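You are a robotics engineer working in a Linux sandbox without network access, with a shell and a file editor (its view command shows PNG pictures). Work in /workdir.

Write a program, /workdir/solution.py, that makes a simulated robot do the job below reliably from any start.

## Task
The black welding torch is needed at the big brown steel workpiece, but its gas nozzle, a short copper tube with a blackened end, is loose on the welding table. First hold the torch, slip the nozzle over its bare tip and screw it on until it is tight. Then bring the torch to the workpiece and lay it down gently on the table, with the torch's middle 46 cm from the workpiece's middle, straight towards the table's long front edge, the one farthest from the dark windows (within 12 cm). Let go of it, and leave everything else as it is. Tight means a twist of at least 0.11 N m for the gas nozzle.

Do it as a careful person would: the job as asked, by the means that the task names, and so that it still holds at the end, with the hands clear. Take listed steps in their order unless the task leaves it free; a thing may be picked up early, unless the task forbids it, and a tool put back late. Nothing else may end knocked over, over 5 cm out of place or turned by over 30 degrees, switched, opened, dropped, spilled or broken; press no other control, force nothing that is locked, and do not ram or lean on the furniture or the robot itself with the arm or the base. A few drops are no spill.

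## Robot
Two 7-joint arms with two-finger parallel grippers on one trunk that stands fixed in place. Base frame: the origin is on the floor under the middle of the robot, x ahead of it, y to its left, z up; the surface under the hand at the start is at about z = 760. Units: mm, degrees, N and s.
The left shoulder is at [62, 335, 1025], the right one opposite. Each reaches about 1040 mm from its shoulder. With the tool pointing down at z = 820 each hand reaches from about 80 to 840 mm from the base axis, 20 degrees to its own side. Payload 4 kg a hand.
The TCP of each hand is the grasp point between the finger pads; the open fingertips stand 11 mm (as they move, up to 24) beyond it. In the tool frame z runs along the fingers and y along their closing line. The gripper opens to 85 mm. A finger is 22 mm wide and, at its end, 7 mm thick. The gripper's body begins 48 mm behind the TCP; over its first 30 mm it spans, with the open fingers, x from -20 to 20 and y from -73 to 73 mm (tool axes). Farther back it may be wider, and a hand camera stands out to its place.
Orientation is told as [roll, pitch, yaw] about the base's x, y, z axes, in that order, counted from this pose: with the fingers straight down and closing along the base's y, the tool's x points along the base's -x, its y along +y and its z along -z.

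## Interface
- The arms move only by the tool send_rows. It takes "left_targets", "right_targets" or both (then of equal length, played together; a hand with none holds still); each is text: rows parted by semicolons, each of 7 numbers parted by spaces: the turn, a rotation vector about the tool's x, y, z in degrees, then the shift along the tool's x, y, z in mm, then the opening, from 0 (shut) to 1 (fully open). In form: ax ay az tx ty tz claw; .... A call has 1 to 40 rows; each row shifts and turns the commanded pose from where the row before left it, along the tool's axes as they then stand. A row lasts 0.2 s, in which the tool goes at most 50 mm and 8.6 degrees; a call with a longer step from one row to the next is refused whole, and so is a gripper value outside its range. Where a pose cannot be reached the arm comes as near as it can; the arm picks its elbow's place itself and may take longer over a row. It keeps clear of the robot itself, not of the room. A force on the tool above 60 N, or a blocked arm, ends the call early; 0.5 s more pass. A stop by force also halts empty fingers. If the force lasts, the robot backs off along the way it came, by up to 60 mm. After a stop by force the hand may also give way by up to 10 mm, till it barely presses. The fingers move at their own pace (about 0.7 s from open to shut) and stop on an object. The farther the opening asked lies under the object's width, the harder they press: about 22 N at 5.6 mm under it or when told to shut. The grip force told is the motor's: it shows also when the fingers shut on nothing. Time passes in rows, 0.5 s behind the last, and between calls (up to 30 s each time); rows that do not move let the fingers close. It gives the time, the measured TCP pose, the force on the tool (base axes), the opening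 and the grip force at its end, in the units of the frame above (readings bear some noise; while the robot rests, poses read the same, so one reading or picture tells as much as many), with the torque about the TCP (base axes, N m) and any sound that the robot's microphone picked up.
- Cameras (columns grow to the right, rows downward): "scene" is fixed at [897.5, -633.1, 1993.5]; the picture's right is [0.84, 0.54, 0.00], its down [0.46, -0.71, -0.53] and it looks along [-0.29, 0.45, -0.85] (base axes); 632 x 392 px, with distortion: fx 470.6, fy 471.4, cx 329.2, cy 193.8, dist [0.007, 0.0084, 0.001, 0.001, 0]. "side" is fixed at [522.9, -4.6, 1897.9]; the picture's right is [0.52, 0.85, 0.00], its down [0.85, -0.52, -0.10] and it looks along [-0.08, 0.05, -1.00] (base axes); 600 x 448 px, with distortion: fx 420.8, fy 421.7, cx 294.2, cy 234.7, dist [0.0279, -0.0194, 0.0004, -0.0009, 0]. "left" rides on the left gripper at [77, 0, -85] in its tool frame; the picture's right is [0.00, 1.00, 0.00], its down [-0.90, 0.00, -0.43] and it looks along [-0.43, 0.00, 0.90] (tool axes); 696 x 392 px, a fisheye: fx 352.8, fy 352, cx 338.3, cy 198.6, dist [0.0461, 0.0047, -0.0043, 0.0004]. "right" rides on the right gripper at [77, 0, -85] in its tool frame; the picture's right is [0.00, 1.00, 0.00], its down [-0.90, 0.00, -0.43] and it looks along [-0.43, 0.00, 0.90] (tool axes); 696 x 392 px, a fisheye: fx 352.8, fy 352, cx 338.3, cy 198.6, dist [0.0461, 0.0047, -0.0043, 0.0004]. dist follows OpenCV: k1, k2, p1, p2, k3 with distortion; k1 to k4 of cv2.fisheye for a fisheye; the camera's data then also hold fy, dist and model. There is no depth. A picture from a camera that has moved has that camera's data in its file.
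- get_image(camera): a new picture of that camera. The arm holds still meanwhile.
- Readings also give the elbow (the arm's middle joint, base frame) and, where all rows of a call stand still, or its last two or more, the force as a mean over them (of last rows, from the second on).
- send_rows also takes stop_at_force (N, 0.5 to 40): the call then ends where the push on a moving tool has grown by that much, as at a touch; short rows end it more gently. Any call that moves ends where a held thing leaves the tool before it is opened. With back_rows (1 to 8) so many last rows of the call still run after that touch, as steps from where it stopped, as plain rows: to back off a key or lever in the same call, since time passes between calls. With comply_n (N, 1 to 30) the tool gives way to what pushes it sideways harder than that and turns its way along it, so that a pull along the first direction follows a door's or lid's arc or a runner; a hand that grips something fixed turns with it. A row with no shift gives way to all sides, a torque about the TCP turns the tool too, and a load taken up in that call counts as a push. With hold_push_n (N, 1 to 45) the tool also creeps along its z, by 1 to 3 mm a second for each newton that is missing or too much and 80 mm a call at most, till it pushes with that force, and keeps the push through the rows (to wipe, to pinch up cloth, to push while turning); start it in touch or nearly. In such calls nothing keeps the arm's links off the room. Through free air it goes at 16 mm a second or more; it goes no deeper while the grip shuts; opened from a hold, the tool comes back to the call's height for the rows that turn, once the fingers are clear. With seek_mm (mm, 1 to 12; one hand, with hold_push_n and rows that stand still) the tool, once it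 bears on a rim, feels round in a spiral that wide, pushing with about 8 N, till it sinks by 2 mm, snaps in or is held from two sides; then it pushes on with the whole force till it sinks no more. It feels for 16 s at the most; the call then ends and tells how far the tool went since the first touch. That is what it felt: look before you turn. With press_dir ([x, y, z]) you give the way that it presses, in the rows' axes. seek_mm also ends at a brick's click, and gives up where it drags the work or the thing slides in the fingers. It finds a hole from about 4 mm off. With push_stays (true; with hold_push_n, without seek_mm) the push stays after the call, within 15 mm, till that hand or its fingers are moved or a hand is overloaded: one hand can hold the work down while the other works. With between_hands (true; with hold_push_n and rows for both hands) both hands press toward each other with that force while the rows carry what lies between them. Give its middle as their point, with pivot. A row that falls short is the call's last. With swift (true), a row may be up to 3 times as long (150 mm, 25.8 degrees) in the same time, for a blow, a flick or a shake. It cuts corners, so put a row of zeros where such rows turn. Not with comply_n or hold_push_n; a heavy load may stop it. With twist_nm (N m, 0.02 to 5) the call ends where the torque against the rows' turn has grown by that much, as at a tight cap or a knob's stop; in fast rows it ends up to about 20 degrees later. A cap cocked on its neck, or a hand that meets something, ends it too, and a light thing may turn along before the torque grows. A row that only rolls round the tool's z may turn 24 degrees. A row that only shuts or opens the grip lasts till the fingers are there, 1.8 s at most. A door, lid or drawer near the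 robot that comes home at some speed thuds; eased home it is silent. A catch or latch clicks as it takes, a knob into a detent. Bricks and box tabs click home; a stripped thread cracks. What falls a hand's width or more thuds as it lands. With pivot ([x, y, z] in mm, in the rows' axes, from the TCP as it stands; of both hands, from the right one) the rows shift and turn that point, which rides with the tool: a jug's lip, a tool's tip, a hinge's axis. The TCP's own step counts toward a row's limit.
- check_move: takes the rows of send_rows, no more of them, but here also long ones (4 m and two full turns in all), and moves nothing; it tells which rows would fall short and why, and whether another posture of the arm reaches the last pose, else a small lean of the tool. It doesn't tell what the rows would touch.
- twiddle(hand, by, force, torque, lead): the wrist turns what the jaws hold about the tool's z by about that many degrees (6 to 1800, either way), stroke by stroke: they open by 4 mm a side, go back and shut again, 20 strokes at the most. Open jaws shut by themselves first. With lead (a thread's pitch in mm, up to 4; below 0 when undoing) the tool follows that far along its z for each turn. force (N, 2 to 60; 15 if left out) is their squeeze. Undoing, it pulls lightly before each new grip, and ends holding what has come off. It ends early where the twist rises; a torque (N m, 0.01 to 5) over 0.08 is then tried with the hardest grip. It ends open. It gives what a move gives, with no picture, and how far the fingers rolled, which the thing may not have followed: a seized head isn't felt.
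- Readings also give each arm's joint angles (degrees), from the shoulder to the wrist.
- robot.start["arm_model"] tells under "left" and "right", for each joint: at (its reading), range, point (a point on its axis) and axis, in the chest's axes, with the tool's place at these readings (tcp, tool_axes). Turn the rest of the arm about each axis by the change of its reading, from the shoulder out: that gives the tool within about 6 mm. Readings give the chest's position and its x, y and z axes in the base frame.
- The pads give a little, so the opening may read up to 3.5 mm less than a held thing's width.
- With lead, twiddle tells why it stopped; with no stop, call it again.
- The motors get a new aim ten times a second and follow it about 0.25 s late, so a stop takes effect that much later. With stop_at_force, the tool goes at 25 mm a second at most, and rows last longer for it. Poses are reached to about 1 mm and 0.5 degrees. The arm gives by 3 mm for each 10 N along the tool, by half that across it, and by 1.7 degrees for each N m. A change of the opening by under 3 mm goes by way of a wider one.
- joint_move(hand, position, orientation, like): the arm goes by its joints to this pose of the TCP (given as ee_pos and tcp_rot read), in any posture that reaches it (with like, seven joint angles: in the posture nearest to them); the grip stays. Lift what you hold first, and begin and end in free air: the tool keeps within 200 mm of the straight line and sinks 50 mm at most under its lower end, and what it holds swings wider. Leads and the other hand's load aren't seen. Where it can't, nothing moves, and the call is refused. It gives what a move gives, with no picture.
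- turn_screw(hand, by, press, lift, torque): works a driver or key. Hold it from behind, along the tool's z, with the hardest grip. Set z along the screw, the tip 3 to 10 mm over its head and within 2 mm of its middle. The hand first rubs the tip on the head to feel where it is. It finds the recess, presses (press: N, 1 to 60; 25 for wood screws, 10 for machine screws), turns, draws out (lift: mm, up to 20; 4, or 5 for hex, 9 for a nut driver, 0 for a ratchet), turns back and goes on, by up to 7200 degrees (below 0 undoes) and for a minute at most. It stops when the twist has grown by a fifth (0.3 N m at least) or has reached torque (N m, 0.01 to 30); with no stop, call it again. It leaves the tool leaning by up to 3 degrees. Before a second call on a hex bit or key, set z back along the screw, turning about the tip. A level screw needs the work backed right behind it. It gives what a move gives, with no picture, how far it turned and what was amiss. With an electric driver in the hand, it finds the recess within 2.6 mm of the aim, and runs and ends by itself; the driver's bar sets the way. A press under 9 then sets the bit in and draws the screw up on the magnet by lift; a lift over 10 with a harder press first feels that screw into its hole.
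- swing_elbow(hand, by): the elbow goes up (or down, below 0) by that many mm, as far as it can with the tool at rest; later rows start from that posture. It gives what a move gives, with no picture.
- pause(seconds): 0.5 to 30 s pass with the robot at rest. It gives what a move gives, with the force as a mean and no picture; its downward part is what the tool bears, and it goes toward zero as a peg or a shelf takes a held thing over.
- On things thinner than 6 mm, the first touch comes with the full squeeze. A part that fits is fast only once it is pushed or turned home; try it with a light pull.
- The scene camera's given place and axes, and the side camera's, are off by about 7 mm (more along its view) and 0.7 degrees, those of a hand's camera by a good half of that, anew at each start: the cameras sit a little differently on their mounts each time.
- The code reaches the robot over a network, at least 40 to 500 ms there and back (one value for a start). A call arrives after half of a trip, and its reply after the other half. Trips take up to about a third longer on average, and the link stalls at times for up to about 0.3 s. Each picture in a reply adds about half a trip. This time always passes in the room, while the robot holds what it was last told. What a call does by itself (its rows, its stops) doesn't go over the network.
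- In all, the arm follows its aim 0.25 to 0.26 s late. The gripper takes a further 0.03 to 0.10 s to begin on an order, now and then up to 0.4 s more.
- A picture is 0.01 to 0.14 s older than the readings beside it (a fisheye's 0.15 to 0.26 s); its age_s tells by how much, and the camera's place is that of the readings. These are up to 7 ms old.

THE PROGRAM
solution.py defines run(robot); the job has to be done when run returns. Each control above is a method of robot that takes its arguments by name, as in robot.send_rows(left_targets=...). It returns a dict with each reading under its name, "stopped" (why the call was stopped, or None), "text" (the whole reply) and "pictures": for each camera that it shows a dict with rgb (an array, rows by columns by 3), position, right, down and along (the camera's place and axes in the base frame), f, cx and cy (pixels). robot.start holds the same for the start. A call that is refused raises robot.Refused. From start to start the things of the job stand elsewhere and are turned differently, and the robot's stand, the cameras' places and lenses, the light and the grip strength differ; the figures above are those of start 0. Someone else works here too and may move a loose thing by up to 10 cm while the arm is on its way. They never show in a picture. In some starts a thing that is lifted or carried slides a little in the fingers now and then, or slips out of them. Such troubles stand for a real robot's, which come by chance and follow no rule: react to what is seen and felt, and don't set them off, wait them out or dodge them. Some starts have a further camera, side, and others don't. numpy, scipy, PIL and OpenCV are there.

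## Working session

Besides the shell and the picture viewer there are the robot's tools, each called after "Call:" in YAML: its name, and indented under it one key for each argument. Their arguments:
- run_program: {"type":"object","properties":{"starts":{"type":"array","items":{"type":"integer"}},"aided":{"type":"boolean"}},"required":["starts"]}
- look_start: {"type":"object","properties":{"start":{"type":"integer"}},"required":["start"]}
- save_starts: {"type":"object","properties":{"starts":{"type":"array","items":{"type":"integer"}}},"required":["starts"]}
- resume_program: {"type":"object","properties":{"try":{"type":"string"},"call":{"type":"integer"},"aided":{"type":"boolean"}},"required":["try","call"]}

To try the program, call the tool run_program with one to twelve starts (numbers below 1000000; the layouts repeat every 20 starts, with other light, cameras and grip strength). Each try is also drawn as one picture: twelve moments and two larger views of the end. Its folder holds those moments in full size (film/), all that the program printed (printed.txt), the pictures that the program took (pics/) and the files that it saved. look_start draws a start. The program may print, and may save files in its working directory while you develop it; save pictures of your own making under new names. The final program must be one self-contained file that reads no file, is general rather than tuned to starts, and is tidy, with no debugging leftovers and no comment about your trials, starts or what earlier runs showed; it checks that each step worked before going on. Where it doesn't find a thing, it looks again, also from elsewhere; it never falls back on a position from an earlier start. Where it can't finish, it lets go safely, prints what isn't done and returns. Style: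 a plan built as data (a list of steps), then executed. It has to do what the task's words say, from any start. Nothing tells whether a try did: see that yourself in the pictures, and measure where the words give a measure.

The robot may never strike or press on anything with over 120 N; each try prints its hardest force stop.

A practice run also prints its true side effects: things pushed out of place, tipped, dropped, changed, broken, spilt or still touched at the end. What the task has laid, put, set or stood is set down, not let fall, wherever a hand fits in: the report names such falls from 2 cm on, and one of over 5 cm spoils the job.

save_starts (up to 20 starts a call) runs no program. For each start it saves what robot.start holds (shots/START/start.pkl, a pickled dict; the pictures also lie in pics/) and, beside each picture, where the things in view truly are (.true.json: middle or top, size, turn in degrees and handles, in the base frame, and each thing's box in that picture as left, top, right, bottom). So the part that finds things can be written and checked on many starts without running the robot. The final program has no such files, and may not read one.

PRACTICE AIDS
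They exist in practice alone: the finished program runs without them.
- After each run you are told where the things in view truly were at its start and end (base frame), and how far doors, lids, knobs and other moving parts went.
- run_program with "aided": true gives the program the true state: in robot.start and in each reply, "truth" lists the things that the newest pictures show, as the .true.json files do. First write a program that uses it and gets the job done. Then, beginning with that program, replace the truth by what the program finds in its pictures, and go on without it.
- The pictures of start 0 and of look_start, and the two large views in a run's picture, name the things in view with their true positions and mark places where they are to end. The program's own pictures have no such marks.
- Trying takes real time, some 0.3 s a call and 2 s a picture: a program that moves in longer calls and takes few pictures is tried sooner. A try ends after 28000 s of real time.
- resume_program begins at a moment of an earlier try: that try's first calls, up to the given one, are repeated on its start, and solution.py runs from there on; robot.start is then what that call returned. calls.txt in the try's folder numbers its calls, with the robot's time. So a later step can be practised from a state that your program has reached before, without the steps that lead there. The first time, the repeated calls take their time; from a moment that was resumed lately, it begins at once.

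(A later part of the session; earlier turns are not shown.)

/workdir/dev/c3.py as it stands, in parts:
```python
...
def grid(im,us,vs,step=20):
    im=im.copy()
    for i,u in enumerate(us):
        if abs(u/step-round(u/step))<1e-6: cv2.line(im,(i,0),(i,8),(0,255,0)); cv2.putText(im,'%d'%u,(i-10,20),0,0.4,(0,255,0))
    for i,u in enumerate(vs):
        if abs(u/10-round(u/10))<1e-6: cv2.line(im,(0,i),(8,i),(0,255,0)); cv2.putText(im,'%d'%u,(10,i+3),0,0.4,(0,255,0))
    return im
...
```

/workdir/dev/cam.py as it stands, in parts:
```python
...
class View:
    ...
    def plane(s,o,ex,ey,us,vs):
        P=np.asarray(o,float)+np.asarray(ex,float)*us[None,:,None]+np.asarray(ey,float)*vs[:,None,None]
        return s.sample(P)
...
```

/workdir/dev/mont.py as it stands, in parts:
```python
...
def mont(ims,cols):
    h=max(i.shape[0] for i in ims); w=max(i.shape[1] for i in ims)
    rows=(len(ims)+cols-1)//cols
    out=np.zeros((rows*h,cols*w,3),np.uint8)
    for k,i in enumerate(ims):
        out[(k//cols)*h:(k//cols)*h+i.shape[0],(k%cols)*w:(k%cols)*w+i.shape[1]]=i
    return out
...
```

```bash
cd /workdir && mkdir -p src && cat > src/p1_base.py <<'EOF'
"""Screw the gas nozzle onto the welding torch, then lay the torch down at the workpiece.

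The left hand takes the nozzle and the right hand holds the torch out to it. The right hand then
passes the torch over by way of the table, and the left hand brings it to its place. All things
are found with the hand cameras, whose mounts are calibrated on the table's grid of holes.
Units: mm, degrees, N and N m; positions are in the robot's base frame unless noted.
"""
from collections import namedtuple

import cv2
import numpy as np
from scipy.optimize import least_squares
from scipy.spatial.transform import Rotation

# Shapes of round parts, as (from, to, radius at from, radius at to) along their axes.
HANDLE = [(-95, -30, 13.0, 17.0), (-30, 93, 18.5, 18.5), (93, 112, 16.0, 16.0), (112, 150, 15.0, 10.0)]
BARE_TIP = [(0, 31, 5.6, 5.6), (31, 63, 3.1, 2.5)]                       # from the torch's collar on
NOZZLE = [(0, 2, 10.0, 11.4), (2, 41, 11.4, 11.4), (41, 66, 11.4, 9.3)]  # from its mouth on

# The torch's own axes: x along the handle to the neck, y to the side of the trigger and the bend.
HANDLE_RADIUS = 18.5
TRIGGER_AT = 60.0
TORCH_MIDDLE = np.array([94.7, 37.5, 0.0])
COLLAR = np.array([246.0, 32.5, 0.0])
TIP_WAY = np.array([1.0, 1.0, 0.0]) / np.sqrt(2)
TORCH_GRIP = 19.0          # along the handle: near the balance point, and clear of the trigger
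TORCH_LEAN = 11.5          # a lying torch is rolled until its tip is on the table
BRASS_END, WIRE_END = 31.0, 74.0
NOZZLE_RADIUS, NOZZLE_LENGTH, NOZZLE_GRIP = 11.4, 66.0, 41.0

HOLE_PITCH, HOLE_RADIUS, HOLE_CHAMFER = 50.8, 8.0, 1.2
TABLE_HEIGHT_GUESS = 760.0
WORKPIECE_DEPTH, GOAL_DISTANCE = 330.0, 460.0

X, Y, Z = np.eye(3)


class Trouble(Exception):
    """A step did not have the effect that it should have."""


# ---------------------------------------------------------------------------------------------
# Geometry

def unit(vector):
    vector = np.asarray(vector, float)
    return vector / np.linalg.norm(vector)


def turn(axis, degrees):
    return Rotation.from_rotvec(unit(axis) * np.radians(degrees)).as_matrix()


def turn_between(start, end):
    """The rotation vector from one orientation to another, in degrees about the first one's axes."""
    return np.degrees(Rotation.from_matrix(start.T @ end).as_rotvec())


def heading(degrees):
    return turn(Z, degrees) @ X


def bearing(vector):
    return np.degrees(np.arctan2(vector[1], vector[0]))


def level(vector):
    return np.array([vector[0], vector[1], 0.0])


def at_height(point, height):
    return level(point) + height * Z


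def tool_axes(along, camera_side):
    """The tool's orientation with its fingers along one direction and its camera toward another."""
    z = unit(along)
    x = unit(camera_side - z * np.dot(camera_side, z))
    return np.column_stack([x, np.cross(z, x), z])


def facing(degrees, lean=0.0):
    """Fingers down with the camera looking toward a bearing, and leaning that way if asked."""
    return tool_axes(-Z, -heading(degrees)) @ turn(Y, -lean)


def to_axes(roll_pitch_yaw):
    return Rotation.from_euler("xyz", roll_pitch_yaw, degrees=True).as_matrix() @ facing(0)


def to_angles(axes):
    return Rotation.from_matrix(axes @ facing(0).T).as_euler("xyz", degrees=True)


def outline_gap(eye, rays, origin, axis, shape):
    """How far each ray passes outside a round part's outline; below zero where it hits the part."""
    cos = rays @ axis
    sin = np.sqrt(np.maximum(1 - cos * cos, 1e-6))
    offset = eye - origin
    across = np.cross(axis, rays) @ offset / sin
    along = (offset @ axis - cos * (rays @ offset)) / sin ** 2
    squash = np.maximum(abs(cos), 0.15)
    gap = np.full(len(rays), np.inf)
    for start, end, first, last in shape:
        nearest = np.clip(along, start, end)
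        radius = first + (last - first) * (nearest - start) / (end - start)
        beyond = (along - nearest) * sin / squash
        distance = np.hypot(beyond, across) + 1e-9
        gap = np.minimum(gap, (distance - radius) * distance / (np.hypot(beyond / squash, across) + 1e-9))
    return gap


EOF
cat > src/p2_cam.py <<'EOF'
# ---------------------------------------------------------------------------------------------
# Cameras

class Camera:
    """A hand's fisheye camera, with its mount and the table as calibrated from the holes it saw."""

    def __init__(self, picture, tcp, axes):
        self.focal = np.array([picture["f"], picture["fy"]])
        self.centre = np.array([picture["cx"], picture["cy"]])
        self.dist = np.asarray(picture["dist"], float)
        given = np.column_stack([picture["right"], picture["down"], picture["along"]])
        self.given_place = axes.T @ (np.asarray(picture["position"]) - tcp)
        self.given_axes = Rotation.from_matrix(axes.T @ given).as_matrix()
        rows, columns = np.indices(picture["rgb"].shape[:2])
        self.pixel_rays = self.rays(np.stack([columns, rows], axis=-1))
        self.mount_error = np.zeros(6)
        self.grid = None                      # a hole's x and y, the rows' bearing, the table's height
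        self.table_colour = None
        self.sightings = []

    @property
    def table_height(self):
        return TABLE_HEIGHT_GUESS if self.grid is None else self.grid[3]

    def mount(self):
        tilt = Rotation.from_rotvec(np.radians(self.mount_error[3:])).as_matrix()
        return self.given_place + self.mount_error[:3], self.given_axes @ tilt

    def stretch(self, angle):
        return 1 + sum(k * angle ** (2 * i + 2) for i, k in enumerate(self.dist[:4]))

    def rays(self, pixels):
        flat = (np.asarray(pixels, float) - self.centre) / self.focal
        radius = angle = np.linalg.norm(flat, axis=-1, keepdims=True) + 1e-12
        for _ in range(8):
            angle = radius / self.stretch(angle)
        return np.concatenate([flat * np.sin(angle) / radius, np.cos(angle)], axis=-1)

    def pixels(self, points):
        radius = np.linalg.norm(points[..., :2], axis=-1, keepdims=True) + 1e-9
        angle = np.arctan2(radius, points[..., 2:])
        return points[..., :2] * angle * self.stretch(angle) / radius * self.focal + self.centre

    def off_grid(self, points):
        """The offsets of points on the table from their nearest holes."""
        local = (points[..., :2] - self.grid[:2]) @ turn(Z, self.grid[2])[:2, :2]
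        return (local + HOLE_PITCH / 2) % HOLE_PITCH - HOLE_PITCH / 2

    def learn(self, view):
        """Add the holes in a view to those seen before, and fit the mount and the grid to them all."""
        holes = view.holes()
        if len(holes) < (12 if self.grid is None else 5):
            return
        self.sightings.append((view, holes))
        if self.grid is None:
            self.first_guess(view, holes)

        def misfit(values):
            self.mount_error, self.grid = values[:6], values[6:]
            errors = [self.off_grid(seen.on_plane(pixels, self.table_height - HOLE_CHAMFER)).ravel()
                      * min(1, np.sqrt(25 / len(pixels))) for seen, pixels in self.sightings]
            return np.concatenate(errors + [values[:3] * 0.03, values[3:6] * 0.3])

        values = np.r_[self.mount_error, self.grid]
        for scale in (4.0, 0.4):
            values = least_squares(misfit, values, loss="cauchy", f_scale=scale, max_nfev=30).x
        misfit(values)

    def first_guess(self, view, holes):
        points = view.on_plane(holes, TABLE_HEIGHT_GUESS)
        steps = points[:, None] - points[None]
        lengths = np.linalg.norm(steps, axis=-1) + 1e6 * np.eye(len(points))
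        steps = steps[np.arange(len(points)), lengths.argmin(axis=1)]
        angle = np.degrees(np.angle(np.exp(4j * np.arctan2(steps[:, 1], steps[:, 0])).sum())) / 4
        eye = view.pose()[0]
        height = eye[2] - (eye[2] - TABLE_HEIGHT_GUESS) * HOLE_PITCH / np.median(lengths.min(axis=1))
        points = view.on_plane(holes, height)
        nearest = points[np.linalg.norm(points - np.median(points, axis=0), axis=1).argmin()]
        self.grid = np.array([nearest[0], nearest[1], angle, height])
        between = points + turn(Z, angle) @ [HOLE_PITCH / 2, 0, 0]
        self.table_colour = np.nanmedian(view.sample(view.rgb, between), axis=0)


class View:
    """One picture from a hand's camera, with the hand's pose and opening at that time."""

    def __init__(self, camera, rgb, tcp, axes, width):
        self.camera, self.rgb = camera, rgb.astype(np.float32)
        self.tcp, self.axes, self.width = tcp, axes, width

    def pose(self):
        place, axes = self.camera.mount()
        return self.tcp + self.axes @ place, self.axes @ axes

    def rays(self):
        return self.camera.pixel_rays @ self.pose()[1].T

    def on_plane(self, pixels, height):
        """Where the rays through some pixels, or through all if None, meet a level plane."""
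        eye, axes = self.pose()
        rays = self.rays() if pixels is None else self.camera.rays(pixels) @ axes.T
        return eye + rays * (height - eye[2]) / np.minimum(rays[..., 2:], -1e-3)

    def sample(self, image, points):
        """An image's values where some points appear in it; NaN outside the picture."""
        eye, axes = self.pose()
        pixels = self.camera.pixels((points - eye) @ axes).astype(np.float32)
        flat = pixels.reshape(-1, pixels.shape[-2], 2)
        values = cv2.remap(np.float32(image), flat[..., 0], flat[..., 1], cv2.INTER_LINEAR,
                           borderValue=(np.nan,) * 3)
        return values.reshape(points.shape[:-1] + image.shape[2:])

    def hidden(self):
        """The pixels that the gripper and whatever is between its shut fingers may cover."""
        place, axes = self.camera.mount()
        rays = self.camera.pixel_rays @ axes.T
        covered = np.zeros(rays.shape[:2], bool)
        inner, reach = (self.width / 2 - 4, 16) if self.width > 70 else (-1, NOZZLE_GRIP + 6)
        for side in (14, 0, -14):
            hit = place + rays * (side - place[0]) / np.minimum(rays[..., :1], -1e-3)
            covered |= (hit[..., 2] < -35) | ((hit[..., 2] < reach) & (abs(hit[..., 1]) > inner))
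        return covered

    def balanced(self):
        """The colours, scaled so that the table is about 1 in each."""
        return self.rgb / self.camera.table_colour

    def warmth(self):
        """High on copper, brass and rust, about 0 on the table."""
        red, _, blue = np.moveaxis(self.balanced(), -1, 0)
        return (red - blue) / (red + blue + 0.2)

    def redness(self):
        red, green, blue = np.moveaxis(self.balanced(), -1, 0)
        return (red - np.maximum(green, blue)) / (red + 0.2)

    def shade(self):
        """The blue light in each pixel as a share of that of the bright surface around it."""
        blue = self.rgb[..., 2]
        small = cv2.medianBlur(cv2.resize(blue, None, fx=0.25, fy=0.25, interpolation=cv2.INTER_AREA), 5)
        small = cv2.morphologyEx(cv2.medianBlur(small, 5), cv2.MORPH_CLOSE, np.ones((41, 41)))
        return blue / (cv2.resize(cv2.blur(small, (9, 9)), blue.shape[::-1]) + 1)

    def things(self):
        """1 where something covers the table, 0 on the table, NaN on holes and the gripper."""
        mask = np.clip((0.72 - self.shade()) / 0.4, 0, 1)
        offsets = self.camera.off_grid(self.on_plane(None, self.camera.table_height))
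        mask[(np.linalg.norm(offsets, axis=-1) < HOLE_RADIUS + 2) | self.hidden()] = np.nan
        return mask

    def holes(self):
        """The pixels at the middles of the table's holes."""
        height = self.camera.table_height
        usable = ~self.hidden() & (self.rays()[..., 2] < -0.6)
        usable[[0, -1]] = usable[:, [0, -1]] = False
        contours, _ = cv2.findContours(np.uint8(self.shade() < 0.48), cv2.RETR_LIST, cv2.CHAIN_APPROX_NONE)
        middles = []
        for contour in (contour[:, 0] for contour in contours if len(contour) >= 16):
            if not usable[contour[:, 1], contour[:, 0]].all():
                continue
            rim = self.on_plane(contour, height)[:, :2]
            mean = rim.mean(axis=0)
            terms = np.c_[2 * (rim - mean), np.ones(len(rim))]
            middle = mean + np.linalg.lstsq(terms, ((rim - mean) ** 2).sum(axis=1), rcond=None)[0][:2]
            radii = np.linalg.norm(rim - middle, axis=1)
            if abs(radii.mean() - HOLE_RADIUS) < 2 and radii.std() < 0.6:
                middles.append([*middle, height])
        eye, axes = self.pose()
        return self.camera.pixels((np.reshape(middles, (-1, 3)) - eye) @ axes)


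EOF
cat > dev/t1.py <<'EOF'
import pickle,json,sys,time
exec(''.join(open('/workdir/src/'+f).read() for f in ('p1_base.py','p2_cam.py')))
sys.path.insert(0,'/workdir/dev'); from mont import mont
np.set_printoptions(precision=2,suppress=True,linewidth=170)
def startview(s,h):
    d=pickle.load(open(f'/workdir/shots/{s}/start.pkl','rb'))
    tcp=np.array(d[h+'_ee_pos']); A=to_axes(d[h+'_tcp_rot'])
    c=Camera(d['pictures'][h],tcp,A); v=View(c,d['pictures'][h]['rgb'],tcp,A,d[h+'_grip_width']); c.learn(v); return v
if __name__=='__main__':
    ims=[]
    for s in range(20):
        for h in('left','right'):
            t=time.time(); v=startview(s,h); c=v.camera
            print(s,h,c.given_place,len(c.sightings[0][1]),c.mount_error,c.grid[:2]%50.8,c.grid[2:],c.table_colour,'%.2f'%(time.time()-t))
        if s in(1,3,7):
            m=v.things(); g=np.uint8(np.nan_to_num(m,nan=0.5)*255)
            ims+=[np.uint8(v.rgb),np.dstack([g]*3),np.dstack([np.uint8(np.clip(v.redness()*400,0,255)),np.uint8(np.clip(v.warmth()*600,0,255)),g*0])]
    cv2.imwrite('/workdir/dev/a.png',mont(ims,3)[:,:,::-1])
EOF
python3 dev/t1.py
```

```text
0 left [ 75.5  -0.2 -84.2] 97 [ 0.   -0.    0.   -0.09 -0.24 -0.11] [35.29  3.4 ] [ -0.53 762.78] [121.79 103.51 104.46] 0.75
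0 right [ 77.65   0.66 -84.64] 79 [ 0.    0.    0.   -0.04 -0.13 -0.06] [33.33  1.41] [  0.07 760.43] [117.25 104.36 109.44] 0.46
1 left [ 75.9  -0.5 -83.9] 110 [-0.    0.    0.    0.38 -0.58 -0.24] [35.41  2.4 ] [  0.53 755.32] [116.61 102.21 105.3 ] 0.45
1 right [ 77.6    0.36 -84.6 ] 101 [-0.    0.    0.   -0.19  0.1   0.05] [35.27  0.5 ] [  0.17 752.23] [123.51 106.69 104.58] 0.52
2 left [ 77.9  -0.7 -84.1] 84 [-0.    0.   -0.   -0.    0.02  0.01] [33.07  5.68] [  0.06 759.59] [154.09 134.79 137.41] 0.46
2 right [ 75.8   -0.03 -84.2 ] 89 [ 0.   -0.    0.   -0.42  0.13  0.06] [44.29  0.52] [ -0.3 753.6] [140.71 117.68 116.08] 0.39
3 left [ 76.1  -0.7 -84.2] 105 [ 0.   -0.   -0.    0.56  0.23  0.11] [40.26  5.46] [ -0.23 759.51] [139.82 121.38 125.59] 0.39
3 right [ 77.15   0.8  -84.93] 83 [ 0.    0.   -0.   -0.6   0.24  0.11] [35.58  5.6 ] [ -0.01 758.54] [119.62 108.   114.23] 0.36
4 left [ 76.1  -0.4 -84. ] 109 [ 0.   -0.    0.   -0.49 -0.1  -0.05] [39.86  5.37] [  0.15 756.12] [163.95 139.77 142.82] 0.47
4 right [ 77.45   0.8  -84.64] 84 [ 0.   -0.   -0.    0.21  0.28  0.13] [29.86  8.34] [  0.27 763.27] [114.53  96.37  98.59] 0.38
5 left [ 76.7   1.  -84. ] 108 [ 0.    0.   -0.    0.65 -0.27 -0.12] [35.72  3.34] [  0.02 756.51] [121.43 103.54 105.06] 0.38
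5 right [ 77.25  -1.   -84.63] 88 [-0.    0.   -0.    0.16 -0.04 -0.02] [39.95  2.3 ] [ -0.02 754.32] [109.38  92.52  92.59] 0.41
6 left [ 77.6  -0.9 -84.1] 110 [-0.   -0.    0.    0.3  -0.41 -0.18] [40.48  5.38] [  0.09 758.97] [110.11 103.14 110.09] 0.56
6 right [ 76.3    0.37 -84.4 ] 87 [-0.    0.    0.    0.46 -0.19 -0.09] [38.26 49.14] [  0.08 760.06] [135.27 114.63 114.  ] 0.50
7 left [ 77.9   1.  -84.2] 101 [-0.    0.    0.    0.07  0.02  0.01] [37.16 48.  ] [ -0.37 762.98] [125.85 107.54 106.81] 0.55
7 right [ 75.36  -1.1  -82.83] 98 [-0.    0.   -0.   -0.07  0.    0.  ] [40.63 50.13] [ -0.43 749.25] [121.   104.17 103.47] 0.49
8 left [ 77.6   0.3 -84.3] 83 [-0.   -0.    0.   -0.11 -0.37 -0.17] [33.23  0.07] [  0.07 760.07] [107.75 101.75 109.  ] 0.52
8 right [ 76.2   -0.05 -84.3 ] 74 [ 0.    0.   -0.    0.03 -0.7  -0.27] [41.56  2.49] [ -0.31 761.68] [103.71 106.08 122.  ] 0.48
9 left [ 76.4    1.05 -84.1 ] 84 [-0.    0.    0.   -0.13 -0.   -0.  ] [42.13 10.03] [ -0.18 757.98] [121.55 109.64 115.05] 0.61
9 right [ 77.45  -0.9  -84.64] 102 [-0.    0.   -0.    0.14 -0.11 -0.05] [37.87  5.5 ] [  0.07 757.28] [106.04  91.53  93.5 ] 0.46
10 left [ 76.4  -1.  -84.4] 99 [ 0.    0.    0.   -0.34  0.2   0.09] [37.52  2.07] [ -0.16 761.13] [117.37 104.16 108.74] 0.53
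10 right [ 76.55   0.77 -84.33] 100 [ 0.   -0.   -0.   -0.3   0.01  0.01] [39.03  4.08] [  0.12 756.45] [110.55  96.04  97.77] 0.52
11 left [ 76.8  -1.  -84.2] 80 [-0.    0.    0.    0.09 -0.07 -0.03] [37.91  1.45] [  0.4  759.36] [111.37  95.7   96.29] 0.44
11 right [ 76.5   1.  -84.6] 92 [-0.    0.   -0.   -0.24  0.18  0.09] [34.06  0.82] [ -0.4  766.07] [108.69  93.39  95.16] 0.50
12 left [ 76.3   1.3 -84.4] 108 [-0.   -0.   -0.   -0.08 -0.23 -0.11] [37.46  0.64] [ -0.01 763.09] [117.39  95.62  90.55] 0.54
12 right [ 77.9   -0.94 -84.6 ] 86 [-0.   -0.    0.    0.23 -0.01 -0.01] [35.44  5.27] [  0.28 762.87] [120.27 108.81 112.8 ] 0.44
13 left [ 76.5   1.1 -84.1] 92 [-0.    0.    0.    0.24  0.03  0.02] [37.79  4.06] [  0.1  761.37] [123.31 106.7  107.25] 0.43
13 right [ 78.05  -0.9  -84.54] 96 [ 0.   -0.    0.   -0.05 -0.08 -0.04] [32.93  2.95] [ -0.09 760.99] [117.73 101.06 102.13] 0.60
14 left [ 77.1   1.  -84.2] 98 [-0.   -0.    0.    0.05 -0.17 -0.08] [39.85  4.22] [ -0.11 751.23] [126.46 110.23 112.24] 0.64
14 right [ 77.2   -1.13 -84.5 ] 97 [ 0.   -0.   -0.    0.11  0.4   0.18] [38.1   3.78] [  0.03 756.25] [117.95 102.89 103.  ] 0.63
15 left [ 77.3  -0.9 -84. ] 94 [-0.    0.    0.   -0.07  0.21  0.1 ] [33.14  3.8 ] [ -0.   763.76] [100.9   88.29  88.76] 0.57
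15 right [ 76.25   0.5  -84.93] 80 [-0.    0.   -0.   -0.18 -0.19 -0.09] [35.28  3.48] [  0.24 761.59] [109.61  84.31  81.06] 0.45
16 left [ 76.5   1.1 -84.2] 85 [-0.   -0.    0.   -0.62 -0.3  -0.14] [39.93  0.05] [  0.15 755.61] [102.41  89.97  92.97] 0.40
16 right [ 77.7   -0.84 -84.5 ] 89 [ 0.   -0.   -0.    0.16  0.2   0.09] [35.29  3.37] [ -0.06 761.81] [111.91  95.19  96.14] 0.42
17 left [ 77.8  -0.9 -84.2] 91 [-0.    0.    0.   -0.26  0.35  0.16] [33.36 49.35] [  0.19 761.11] [121.89 105.23 106.84] 0.44
17 right [ 76.4    0.37 -84.8 ] 85 [-0.   -0.    0.    0.51  0.15  0.07] [38.08  3.33] [ -0.03 765.77] [108.28  94.    97.44] 0.45
18 left [ 76.1  -1.  -84.2] 91 [-0.   -0.   -0.    0.01  0.02  0.01] [37.61  0.58] [  0.17 763.69] [109.92  97.11  94.85] 0.39
18 right [ 77.1    0.67 -84.4 ] 93 [ 0.    0.   -0.   -0.17  0.13  0.06] [42.15  3.81] [ -0.09 754.69] [100.43  85.09  86.84] 0.37
19 left [ 78.2   0.3 -84.3] 113 [ 0.   -0.   -0.    0.27 -0.05 -0.02] [35.94  1.12] [  0.13 754.06] [97.84 80.45 82.  ] 0.62
19 right [ 75.75  -0.5  -84.23] 72 [-0.   -0.   -0.    0.32  0.    0.  ] [42.85  4.73] [  0.08 751.36] [114.55  96.15  96.79] 0.56
```

View /workdir/dev/a.png

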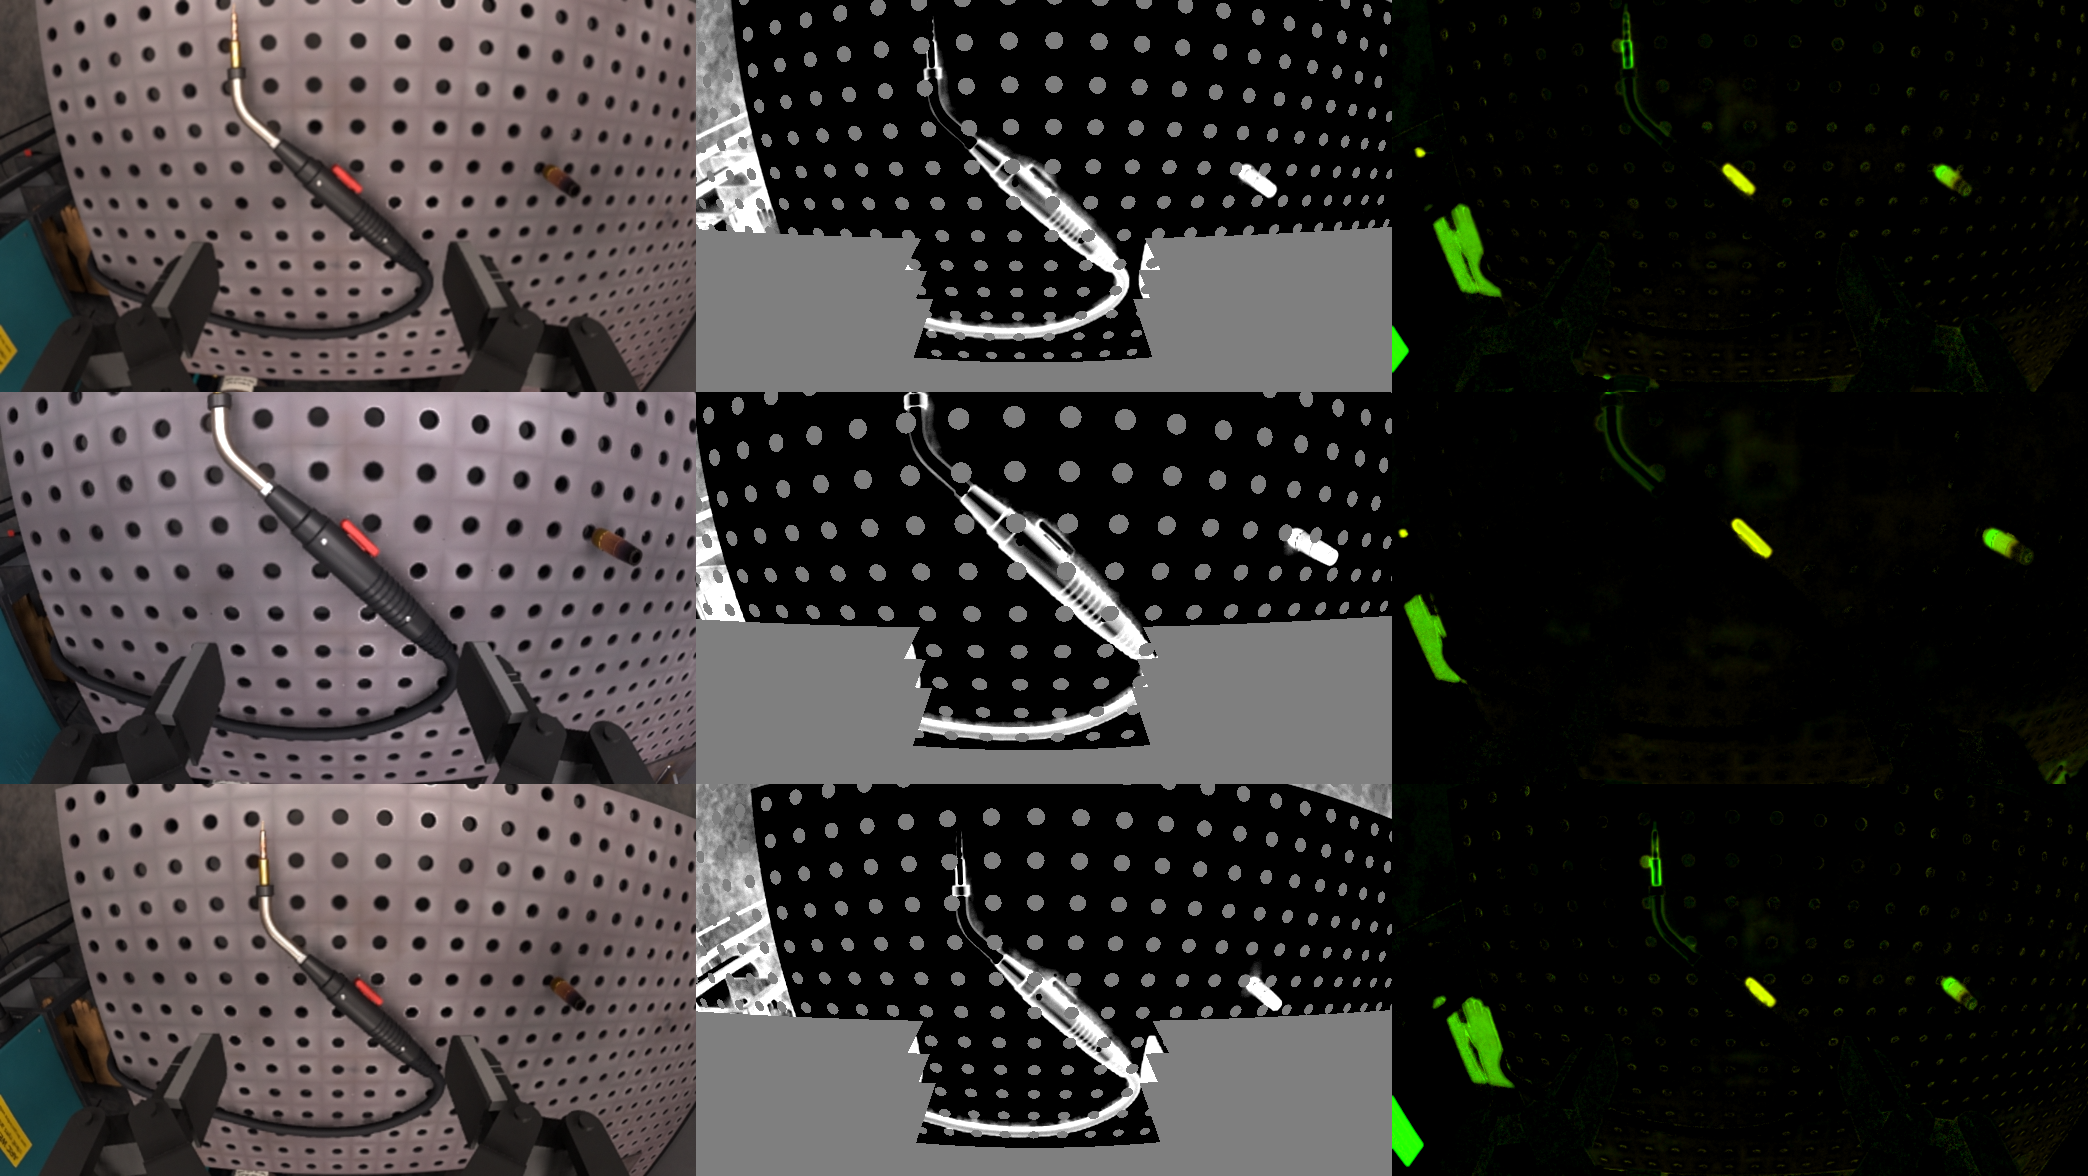

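```bash
cd /workdir && python3 - <<'EOF'
import re
s=open('src/p2_cam.py').read()
a=s.index('    def hidden(self):'); b=s.index('    def balanced(self):')
s=s[:a]+'''    def hidden(self):
        """The pixels that the gripper, and a nozzle between its shut fingers, may cover."""
        place, axes = self.camera.mount()
        x, y, z = np.moveaxis(self.camera.pixel_rays @ axes.T, -1, 0)
        inner, reach = (self.width / 2 - 4, 16) if self.width > 70 else (0, NOZZLE_GRIP + 6)
        enter, leave = ((side - place[0]) / np.minimum(x, -1e-3) for side in (14, -14))
        meet = np.maximum(enter, inner / (abs(y) + 1e-9))
        return (place[2] + z * enter < -35) | ((meet < leave) & (place[2] + z * meet < reach))

'''+s[b:]
open('src/p2_cam.py','w').write(s)
EOF
cat > src/p3_find.py <<'EOF'
# ---------------------------------------------------------------------------------------------
# Finding things

Part = namedtuple("Part", "origin axis")
Torch = namedtuple("Torch", "origin axes")


def near_pixels(view, mask, part, shape, margin):
    """The camera's place, and the rays and mask values of the pixels on or near a round part."""
    eye, rays, values = view.pose()[0], view.rays().reshape(-1, 3), mask.ravel()
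    middle = part.origin + part.axis * (shape[0][0] + shape[-1][1]) / 2
    spread = ((shape[-1][1] - shape[0][0]) / 2 + 20 + margin) / np.linalg.norm(middle - eye)
    chosen = (rays @ unit(middle - eye) > np.sqrt(max(1 - spread ** 2, 0))) & ~np.isnan(values)
    rays, values = rays[chosen], values[chosen]
    chosen = outline_gap(eye, rays, *part, shape) < margin
    return eye, rays[chosen], values[chosen]


def match(view, mask, part, shape):
    """How much fuller a mask is inside a part's outline than just around it, from -1 to 1."""
    eye, rays, values = near_pixels(view, mask, part, shape, 6)
    inside = outline_gap(eye, rays, *part, shape) < 0
    if min(inside.sum(), (~inside).sum()) < 20:
        return -1.0
    return values[inside].mean() - values[~inside].mean()


def fit_part(views, masks, part, shape, shifts, swings, margins=(6, 2.5)):
    """Shift and swing a round part in the given directions until its outlines fit the masks."""
    ways = np.reshape(list(shifts) + list(swings), (-1, 3))

    def moved(start, values):
        steps = values[:-1, None] * ways
        return Part(start.origin + steps[:len(shifts)].sum(axis=0),
                    unit(start.axis + steps[len(shifts):].sum(axis=0) / 50))

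    def misfit(values, start, samples, blur):
        trial = moved(start, values)
        errors = [seen - 0.5 + 0.5 * np.tanh((outline_gap(eye, rays, *trial, shape) - values[-1]) / (2 * blur))
                  for eye, rays, seen in samples]
        return np.concatenate(errors + [values * 0.05])

    for margin in margins:
        samples = [near_pixels(view, mask, part, shape, margin) for view, mask in zip(views, masks)]
        pixel = np.linalg.norm(part.origin - samples[0][0]) / views[0].camera.focal[0]
        result = least_squares(misfit, np.zeros(len(ways) + 1), loss="soft_l1", f_scale=0.3, max_nfev=25,
                               args=(part, samples, max(0.6 * pixel, margin / 8)))
        part = moved(part, result.x)
    return part


def blobs(view, mask, height):
    """The points that each patch of a mask covers on a level plane within the arms' reach."""
    count, labels = cv2.connectedComponents(np.uint8(mask & ~view.hidden()))
    plane = view.on_plane(None, height)
    for label in np.flatnonzero(np.bincount(labels.ravel())[1:count] >= 25) + 1:
        points = plane[labels == label]
        if 100 < points[:, 0].mean() < 1000 and abs(points[:, 1].mean()) < 800:
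            yield points


def extent(points):
    """The middle, long direction, length and width of a patch of points."""
    way, side = np.linalg.svd(points - points.mean(axis=0), full_matrices=False)[2][:2]
    low, high = np.percentile(points @ np.column_stack([way, side]), [0.5, 99.5], axis=0)
    middle = at_height(way * (low + high)[0] / 2 + side * (low + high)[1] / 2, points[0, 2])
    return (middle, unit(level(way)), *(high - low))


def find_torch(view):
    """The torch lying on the table, known by its red trigger beside its black handle, or None."""
    height = view.camera.table_height + HANDLE_RADIUS
    red = view.redness() > 0.3
    mask = np.where(cv2.dilate(np.uint8(red), np.ones((5, 5))), np.nan, view.things())
    found, best = None, 0.45
    for points in blobs(view, red, height):
        trigger, way, length, width = extent(points)
        if not (38 < length < 62 and width < 24):
            continue
        side = np.cross(Z, way)
        guesses = [Part(trigger - TRIGGER_AT * ahead + 23 * aside, ahead)
                   for ahead in (way, -way) for aside in (side, -side)]
        guess = max(guesses, key=lambda part: match(view, mask, part, HANDLE))
        handle = fit_part([view], [mask], guess, HANDLE, [side], [side], margins=(12, 4))
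        score = match(view, mask, handle, HANDLE)
        if score > best:
            origin = handle.origin + handle.axis * ((trigger - handle.origin) @ handle.axis - TRIGGER_AT)
            bend = unit(np.cross(Z, handle.axis)) * np.sign(np.cross(Z, handle.axis) @ (trigger - origin))
            bend = unit(bend - Z * np.tan(np.radians(TORCH_LEAN)))
            found, best = Torch(origin, np.column_stack([handle.axis, bend, np.cross(handle.axis, bend)])), score
    return found


def nozzle_mask(view):
    return np.maximum(view.things(), np.clip((view.warmth() - 0.1) / 0.2, 0, 1))


def fit_loose_nozzle(views, nozzle):
    swings = [] if abs(nozzle.axis[2]) > 0.5 else [np.cross(Z, nozzle.axis)]
    return fit_part(views, [nozzle_mask(view) for view in views], nozzle, NOZZLE, [X, Y], swings)


def find_nozzle(view):
    """The nozzle standing or lying loose on the table, known by its copper and its shape, or None."""
    table, eye, mask = view.camera.table_height, view.pose()[0], nozzle_mask(view)
    warm = cv2.morphologyEx(np.uint8(view.warmth() > 0.2), cv2.MORPH_OPEN, np.ones((3, 3))) > 0
    found, best = None, 0.62
    for points in blobs(view, warm, table + NOZZLE_RADIUS):
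        copper, _, length, width = extent(points)
        if length > 130 or width < 10:
            continue
        upright = copper + (eye - copper) * 8 / (eye - copper)[2]
        lying = [Part(copper - 20 * heading(way), heading(way)) for way in range(0, 360, 15)]
        for guess in (Part(at_height(upright, table), Z), max(lying, key=lambda part: match(view, mask, part, NOZZLE))):
            nozzle = fit_loose_nozzle([view], guess)
            score = match(view, mask, nozzle, NOZZLE) - 0.04 * (guess.axis[2] == 0)
            if score > best:
                found, best = nozzle, score
    return found


EOF
cat > dev/t2.py <<'EOF'
exec(open('/workdir/dev/t1.py').read().split("if __name__")[0]); exec(open('/workdir/src/p3_find.py').read())
for s in range(20):
    T={t['name']:t for t in json.load(open(f'/workdir/shots/{s}/pics/000_right.true.json'))['things']}
    T.update({t['name']:t for t in json.load(open(f'/workdir/shots/{s}/pics/000_left.true.json'))['things']})
    for h in('left','right'):
        v=startview(s,h); t=time.time(); a=find_torch(v); t1=time.time(); n=find_nozzle(v); t2=time.time()
        print(s,h,'torch',None if a is None else (a.origin-T['welding torch']['handles'][0],round(bearing(a.axes[:,0]),1),round(match(v,v.things(),Part(a.origin,a.axes[:,0]),HANDLE),2)),
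          'noz',None if n is None else (n.origin+33*n.axis-T['gas nozzle']['centre'],n.axis,round(match(v,nozzle_mask(v),n,NOZZLE),2)),'%.1f %.1f'%(t1-t,t2-t1))
EOF
python3 dev/t2.py | sed 's/array//g; s/np.float..//g'
```

```text
0 left torch None noz None 0.6 0.9
0 right torch None noz (([-5.68, -3.95,  0.44]), ([0., 0., 1.]), (0.89)) 0.7 2.4
1 left torch None noz (([-2.62,  0.3 , -4.68]), ([0., 0., 1.]), (0.91)) 0.1 1.8
1 right torch None noz (([-3.71, -3.87, -7.77]), ([0., 0., 1.]), (0.87)) 0.5 2.8
2 left torch None noz (([-4.76,  2.1 , -0.4 ]), ([0., 0., 1.]), (0.9)) 0.1 1.7
2 right torch None noz (([ 7.45, -4.96, -6.4 ]), ([0., 0., 1.]), (0.89)) 0.6 2.1
3 left torch None noz (([ 1.15,  2.07, -0.49]), ([0., 0., 1.]), (0.88)) 0.1 1.4
3 right torch (([-2.77,  1.41, -1.96]), (-134.2), (0.46)) noz (([-2.17,  0.03, -1.46]), ([0., 0., 1.]), (0.89)) 0.5 2.0
4 left torch None noz (([ 1.44,  2.17, -3.88]), ([0., 0., 1.]), (0.91)) 0.1 1.4
4 right torch (([-8.91,  4.72,  2.77]), (-133.9), (0.5)) noz (([-9.83,  2.81,  3.27]), ([0., 0., 1.]), (0.89)) 0.7 1.7
5 left torch None noz (([-3.44,  0.97, -3.49]), ([0., 0., 1.]), (0.89)) 0.1 1.6
5 right torch (([ 1.32, -1.32, -6.19]), (-134.1), (0.49)) noz (([ 2.08, -2.54, -5.69]), ([0., 0., 1.]), (0.86)) 0.3 2.2
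6 left torch None noz (([ 1.38,  2.79, -1.02]), ([0., 0., 1.]), (0.9)) 0.1 1.2
6 right torch None noz (([-0.92, -6.54,  0.06]), ([0., 0., 1.]), (0.9)) 0.5 2.9
7 left torch None noz (([-2.89, -5.43,  2.98]), ([0., 0., 1.]), (0.86)) 0.1 1.4
7 right torch None noz (([  4.92,  -5.79, -10.75]), ([0., 0., 1.]), (0.83)) 0.5 1.9
8 left torch None noz (([-4.93, -3.1 ,  0.07]), ([0., 0., 1.]), (0.87)) 0.1 1.6
8 right torch (([ 2.68, -2.76,  1.18]), (-134.5), (0.44)) noz (([ 4.64, -3.76,  1.68]), ([0., 0., 1.]), (0.88)) 0.4 2.7
9 left torch None noz (([ 1.86,  6.04, -2.02]), ([0., 0., 1.]), (0.87)) 0.1 1.5
9 right torch None noz (([-1.16, -0.08, -2.72]), ([0., 0., 1.]), (0.8)) 0.3 2.2
10 left torch None noz (([-1.64, -0.32,  1.13]), ([0., 0., 1.]), (0.9)) 0.4 1.1
10 right torch (([ 0.13,  1.82, -4.05]), (-134.1), (0.49)) noz (([-0.04,  0.21, -3.55]), ([0., 0., 1.]), (0.89)) 0.6 2.5
11 left torch None noz (([ 0.59, -1.31, -0.64]), ([0., 0., 1.]), (0.91)) 0.1 1.8
11 right torch None noz (([-1.95, -4.58,  6.07]), ([0., 0., 1.]), (0.88)) 0.4 3.2
12 left torch None noz (([-1.74, -1.84,  3.09]), ([0., 0., 1.]), (0.89)) 0.1 1.2
12 right torch None noz (([-4.54,  0.72,  2.87]), ([0., 0., 1.]), (0.83)) 0.4 2.1
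13 left torch None noz (([0.18, 1.01, 1.38]), ([0., 0., 1.]), (0.9)) 0.1 1.2
13 right torch (([-5.51, -2.01,  0.49]), (-134.4), (0.49)) noz (([-4.65, -2.99,  0.99]), ([0., 0., 1.]), (0.88)) 0.3 2.1
14 left torch None noz (([ 0.6 ,  1.68, -8.77]), ([0., 0., 1.]), (0.9)) 0.1 1.9
14 right torch None noz (([ 0.12, -1.12, -3.75]), ([0., 0., 1.]), (0.87)) 0.5 2.0
15 left torch None noz (([-6.07,  0.94,  3.76]), ([0., 0., 1.]), (0.9)) 0.6 2.1
15 right torch None noz (([-4.93, -5.82,  1.56]), ([0., 0., 1.]), (0.84)) 0.6 2.0
16 left torch None noz (([ 0.83, -2.88, -4.39]), ([0., 0., 1.]), (0.89)) 0.1 2.1
16 right torch (([-3.86,  0.11,  1.31]), (-134.3), (0.48)) noz (([-3.19, -1.38,  1.81]), ([0., 0., 1.]), (0.9)) 0.5 2.3
17 left torch None noz (([-6.06, -3.76,  1.11]), ([0., 0., 1.]), (0.9)) 0.1 1.6
17 right torch None noz (([ 0.  , -1.63,  5.78]), ([0., 0., 1.]), (0.79)) 0.6 2.0
18 left torch None noz (([-0.36, -1.73,  3.69]), ([0., 0., 1.]), (0.88)) 0.1 1.5
18 right torch (([ 3.13,  0.7 , -5.81]), (-134.3), (0.46)) noz (([ 3.86, -1.14, -5.31]), ([0., 0., 1.]), (0.88)) 0.6 2.2
19 left torch None noz (([-1.78, -2.59, -5.94]), ([0., 0., 1.]), (0.87)) 0.3 1.7
19 right torch (([ 3.99, -0.21, -9.14]), (-134.1), (0.46)) noz (([ 4.28, -1.31, -8.64]), ([0., 0., 1.]), (0.9)) 0.4 1.7
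```

```bash
cd /workdir && python3 - <<'EOF'
s=open('src/p3_find.py').read()
a=s.index('    eye, rays, values = view.pose()[0], view.rays()'); b=s.index('    chosen = outline_gap(eye, rays, *part, shape) < margin')
s=s[:a]+'''    eye, axes = view.pose()
    sight = part.origin + part.axis * (shape[0][0] + shape[-1][1]) / 2 - eye
    spread = ((shape[-1][1] - shape[0][0]) / 2 + 20 + margin) / np.linalg.norm(sight)
    chosen = view.camera.pixel_rays @ (unit(sight) @ axes) > np.sqrt(max(1 - spread ** 2, 0))
    chosen &= ~np.isnan(mask)
    rays, values = view.camera.pixel_rays[chosen] @ axes.T, mask[chosen]
'''+s[b:]
s=s.replace('''    mask = np.where(cv2.dilate(np.uint8(red), np.ones((5, 5))), np.nan, view.things())
''','''    things = np.where(cv2.dilate(np.uint8(red), np.ones((5, 5))), np.nan, view.things())
''')
s=s.replace('''        side = np.cross(Z, way)
        guesses''','''        sheen = int(26 * view.camera.focal[0] / np.linalg.norm(trigger - view.pose()[0])) | 1
        brush = cv2.getStructuringElement(cv2.MORPH_ELLIPSE, (sheen, sheen))
        mask = cv2.morphologyEx(np.nan_to_num(things), cv2.MORPH_CLOSE, brush) + 0 * things
        side = np.cross(Z, way)
        guesses''')
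s=s.replace('''        score = match(view, mask, handle, HANDLE)
''','''        score = match(view, mask, handle, HANDLE)
        print('   score',round(score,2),[round(match(view, mask, g, HANDLE),2) for g in guesses],round(length),round(width))
''')
open('src/p3_find.py','w').write(s)
EOF
python3 dev/t2.py | sed 's/array//g; s/np.float..//g' | grep -v left
```

```text
   score 0.43 [(-0.16), (0.23), (-0.14), (0.34)] 56 21
   score 0.65 [(-0.07), (0.46), (-0.09), (0.67)] 46 14
0 right torch (([-6.23, -1.88, -0.06]), (-134.2), (0.38)) noz (([-5.68, -3.95,  0.44]), ([0., 0., 1.]), (0.89)) 0.9 1.9
   score 0.69 [(-0.04), (0.47), (-0.07), (0.69)] 48 15
1 right torch (([-3.82, -2.07, -8.27]), (-134.2), (0.44)) noz (([-3.71, -3.87, -7.77]), ([0., 0., 1.]), (0.87)) 0.5 2.2
   score 0.61 [(-0.07), (0.47), (-0.1), (0.65)] 48 15
2 right torch (([ 4.48, -3.06, -6.9 ]), (-134.7), (0.33)) noz (([ 7.45, -4.96, -6.4 ]), ([0., 0., 1.]), (0.89)) 0.6 1.7
   score 0.75 [(-0.03), (0.47), (-0.06), (0.74)] 47 13
3 right torch (([-2.86,  1.47, -1.96]), (-134.2), (0.46)) noz (([-2.17,  0.03, -1.46]), ([0., 0., 1.]), (0.89)) 0.7 1.7
   score 0.76 [(-0.03), (0.5), (-0.05), (0.76)] 48 13
4 right torch (([-9.01,  4.8 ,  2.77]), (-133.9), (0.49)) noz (([-9.83,  2.81,  3.27]), ([0., 0., 1.]), (0.89)) 0.6 1.7
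   score 0.76 [(-0.02), (0.46), (-0.03), (0.75)] 49 14
5 right torch (([ 1.3 , -1.32, -6.19]), (-134.2), (0.49)) noz (([ 2.08, -2.54, -5.69]), ([0., 0., 1.]), (0.86)) 0.5 2.1
   score 0.7 [(-0.04), (0.45), (-0.08), (0.71)] 47 13
6 right torch (([-1.07, -4.26, -0.44]), (-134.2), (0.42)) noz (([-0.92, -6.54,  0.06]), ([0., 0., 1.]), (0.9)) 0.7 2.5
   score 0.59 [(-0.05), (0.51), (-0.1), (0.6)] 49 14
7 right torch (([  2.29,  -3.66, -11.25]), (-135.0), (0.38)) noz (([  4.92,  -5.79, -10.75]), ([0., 0., 1.]), (0.83)) 0.7 1.8
   score 0.72 [(-0.03), (0.5), (-0.02), (0.7)] 49 13
8 right torch (([ 2.64, -2.73,  1.18]), (-134.6), (0.44)) noz (([ 4.64, -3.76,  1.68]), ([0., 0., 1.]), (0.88)) 0.7 2.1
   score 0.64 [(-0.06), (0.48), (-0.09), (0.67)] 48 15
9 right torch (([-1.77,  2.04, -3.22]), (-134.2), (0.41)) noz (([-1.16, -0.08, -2.72]), ([0., 0., 1.]), (0.8)) 0.5 1.8
   score 0.41 [(-0.18), (0.26), (-0.15), (0.45)] 50 22
   score 0.76 [(-0.04), (0.46), (-0.05), (0.71)] 47 12
10 right torch (([ 0.09,  1.86, -4.05]), (-134.1), (0.49)) noz (([-0.04,  0.21, -3.55]), ([0., 0., 1.]), (0.89)) 0.6 2.1
   score 0.67 [(-0.04), (0.49), (-0.06), (0.68)] 49 14
11 right torch (([-4.76, -3.72,  5.57]), (-134.9), (0.42)) noz (([-1.95, -4.58,  6.07]), ([0., 0., 1.]), (0.88)) 0.5 2.2
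   score 0.64 [(-0.05), (0.47), (-0.09), (0.66)] 49 15
12 right torch (([-4.29,  3.23,  2.37]), (-134.1), (0.4)) noz (([-4.54,  0.72,  2.87]), ([0., 0., 1.]), (0.83)) 0.7 2.0
   score 0.75 [(-0.02), (0.5), (-0.03), (0.76)] 49 13
13 right torch (([-5.56, -1.97,  0.49]), (-134.4), (0.49)) noz (([-4.65, -2.99,  0.99]), ([0., 0., 1.]), (0.88)) 0.3 1.3
   score 0.53 [(-0.08), (0.5), (-0.1), (0.59)] 49 15
14 right torch (([-1.33,  1.56, -4.25]), (-134.6), (0.32)) noz (([ 0.12, -1.12, -3.75]), ([0., 0., 1.]), (0.87)) 0.7 1.6
   score 0.44 [(-0.15), (0.18), (-0.16), (0.46)] 53 24
   score 0.61 [(-0.0), (0.41), (-0.01), (0.52)] 48 14
15 right torch (([-3.32, -1.33,  1.06]), (-133.6), (0.39)) noz (([-4.93, -5.82,  1.56]), ([0., 0., 1.]), (0.84)) 0.6 1.5
   score 0.75 [(-0.03), (0.49), (-0.05), (0.75)] 47 13
16 right torch (([-3.91,  0.14,  1.31]), (-134.3), (0.48)) noz (([-3.19, -1.38,  1.81]), ([0., 0., 1.]), (0.9)) 0.5 1.3
   score 0.67 [(-0.05), (0.49), (-0.08), (0.7)] 49 15
17 right torch (([-1.07,  0.32,  5.28]), (-134.4), (0.42)) noz (([ 0.  , -1.63,  5.78]), ([0., 0., 1.]), (0.79)) 0.6 1.9
   score 0.74 [(-0.04), (0.5), (-0.06), (0.74)] 48 13
18 right torch (([ 3.04,  0.76, -5.81]), (-134.3), (0.46)) noz (([ 3.86, -1.14, -5.31]), ([0., 0., 1.]), (0.88)) 0.6 1.7
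   score 0.45 [(-0.15), (0.26), (-0.14), (0.4)] 54 22
   score 0.75 [(-0.02), (0.5), (-0.02), (0.73)] 50 13
19 right torch (([ 3.95, -0.18, -9.14]), (-134.1), (0.45)) noz (([ 4.28, -1.31, -8.64]), ([0., 0., 1.]), (0.9)) 0.7 2.0
```

```bash
cd /workdir && cat > dev/t3.py <<'EOF'
exec(open('/workdir/dev/t1.py').read().split("if __name__")[0]); exec(open('/workdir/src/p3_find.py').read())
ims=[]
for s in (14,7,15,4):
    v=startview(s,'right'); a=find_torch(v)
    ex=a.axes[:,0]; ey=np.cross(Z,ex)
    P=a.origin+ex*np.arange(-150,330,0.8)[None,:,None]+ey*np.arange(-110,60,0.8)[:,None,None]
    g=lambda m,k:np.dstack([np.uint8(np.clip(np.nan_to_num(v.sample(m,P),nan=.5)*k,0,255))]*3)
    ims+=[np.uint8(np.nan_to_num(v.sample(v.rgb,P))),g(v.shade(),200),g(v.things(),255)]
cv2.imwrite('/workdir/dev/a.png',mont(ims,3)[:,:,::-1])
EOF
python3 dev/t3.py
```

```text
   score 0.53 [np.float32(-0.08), np.float32(0.5), np.float32(-0.1), np.float32(0.59)] 49 15
   score 0.59 [np.float32(-0.05), np.float32(0.51), np.float32(-0.1), np.float32(0.6)] 49 14
   score 0.61 [np.float32(-0.0), np.float32(0.41), np.float32(-0.01), np.float32(0.52)] 48 14
   score 0.76 [np.float32(-0.03), np.float32(0.5), np.float32(-0.05), np.float32(0.76)] 48 13
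```

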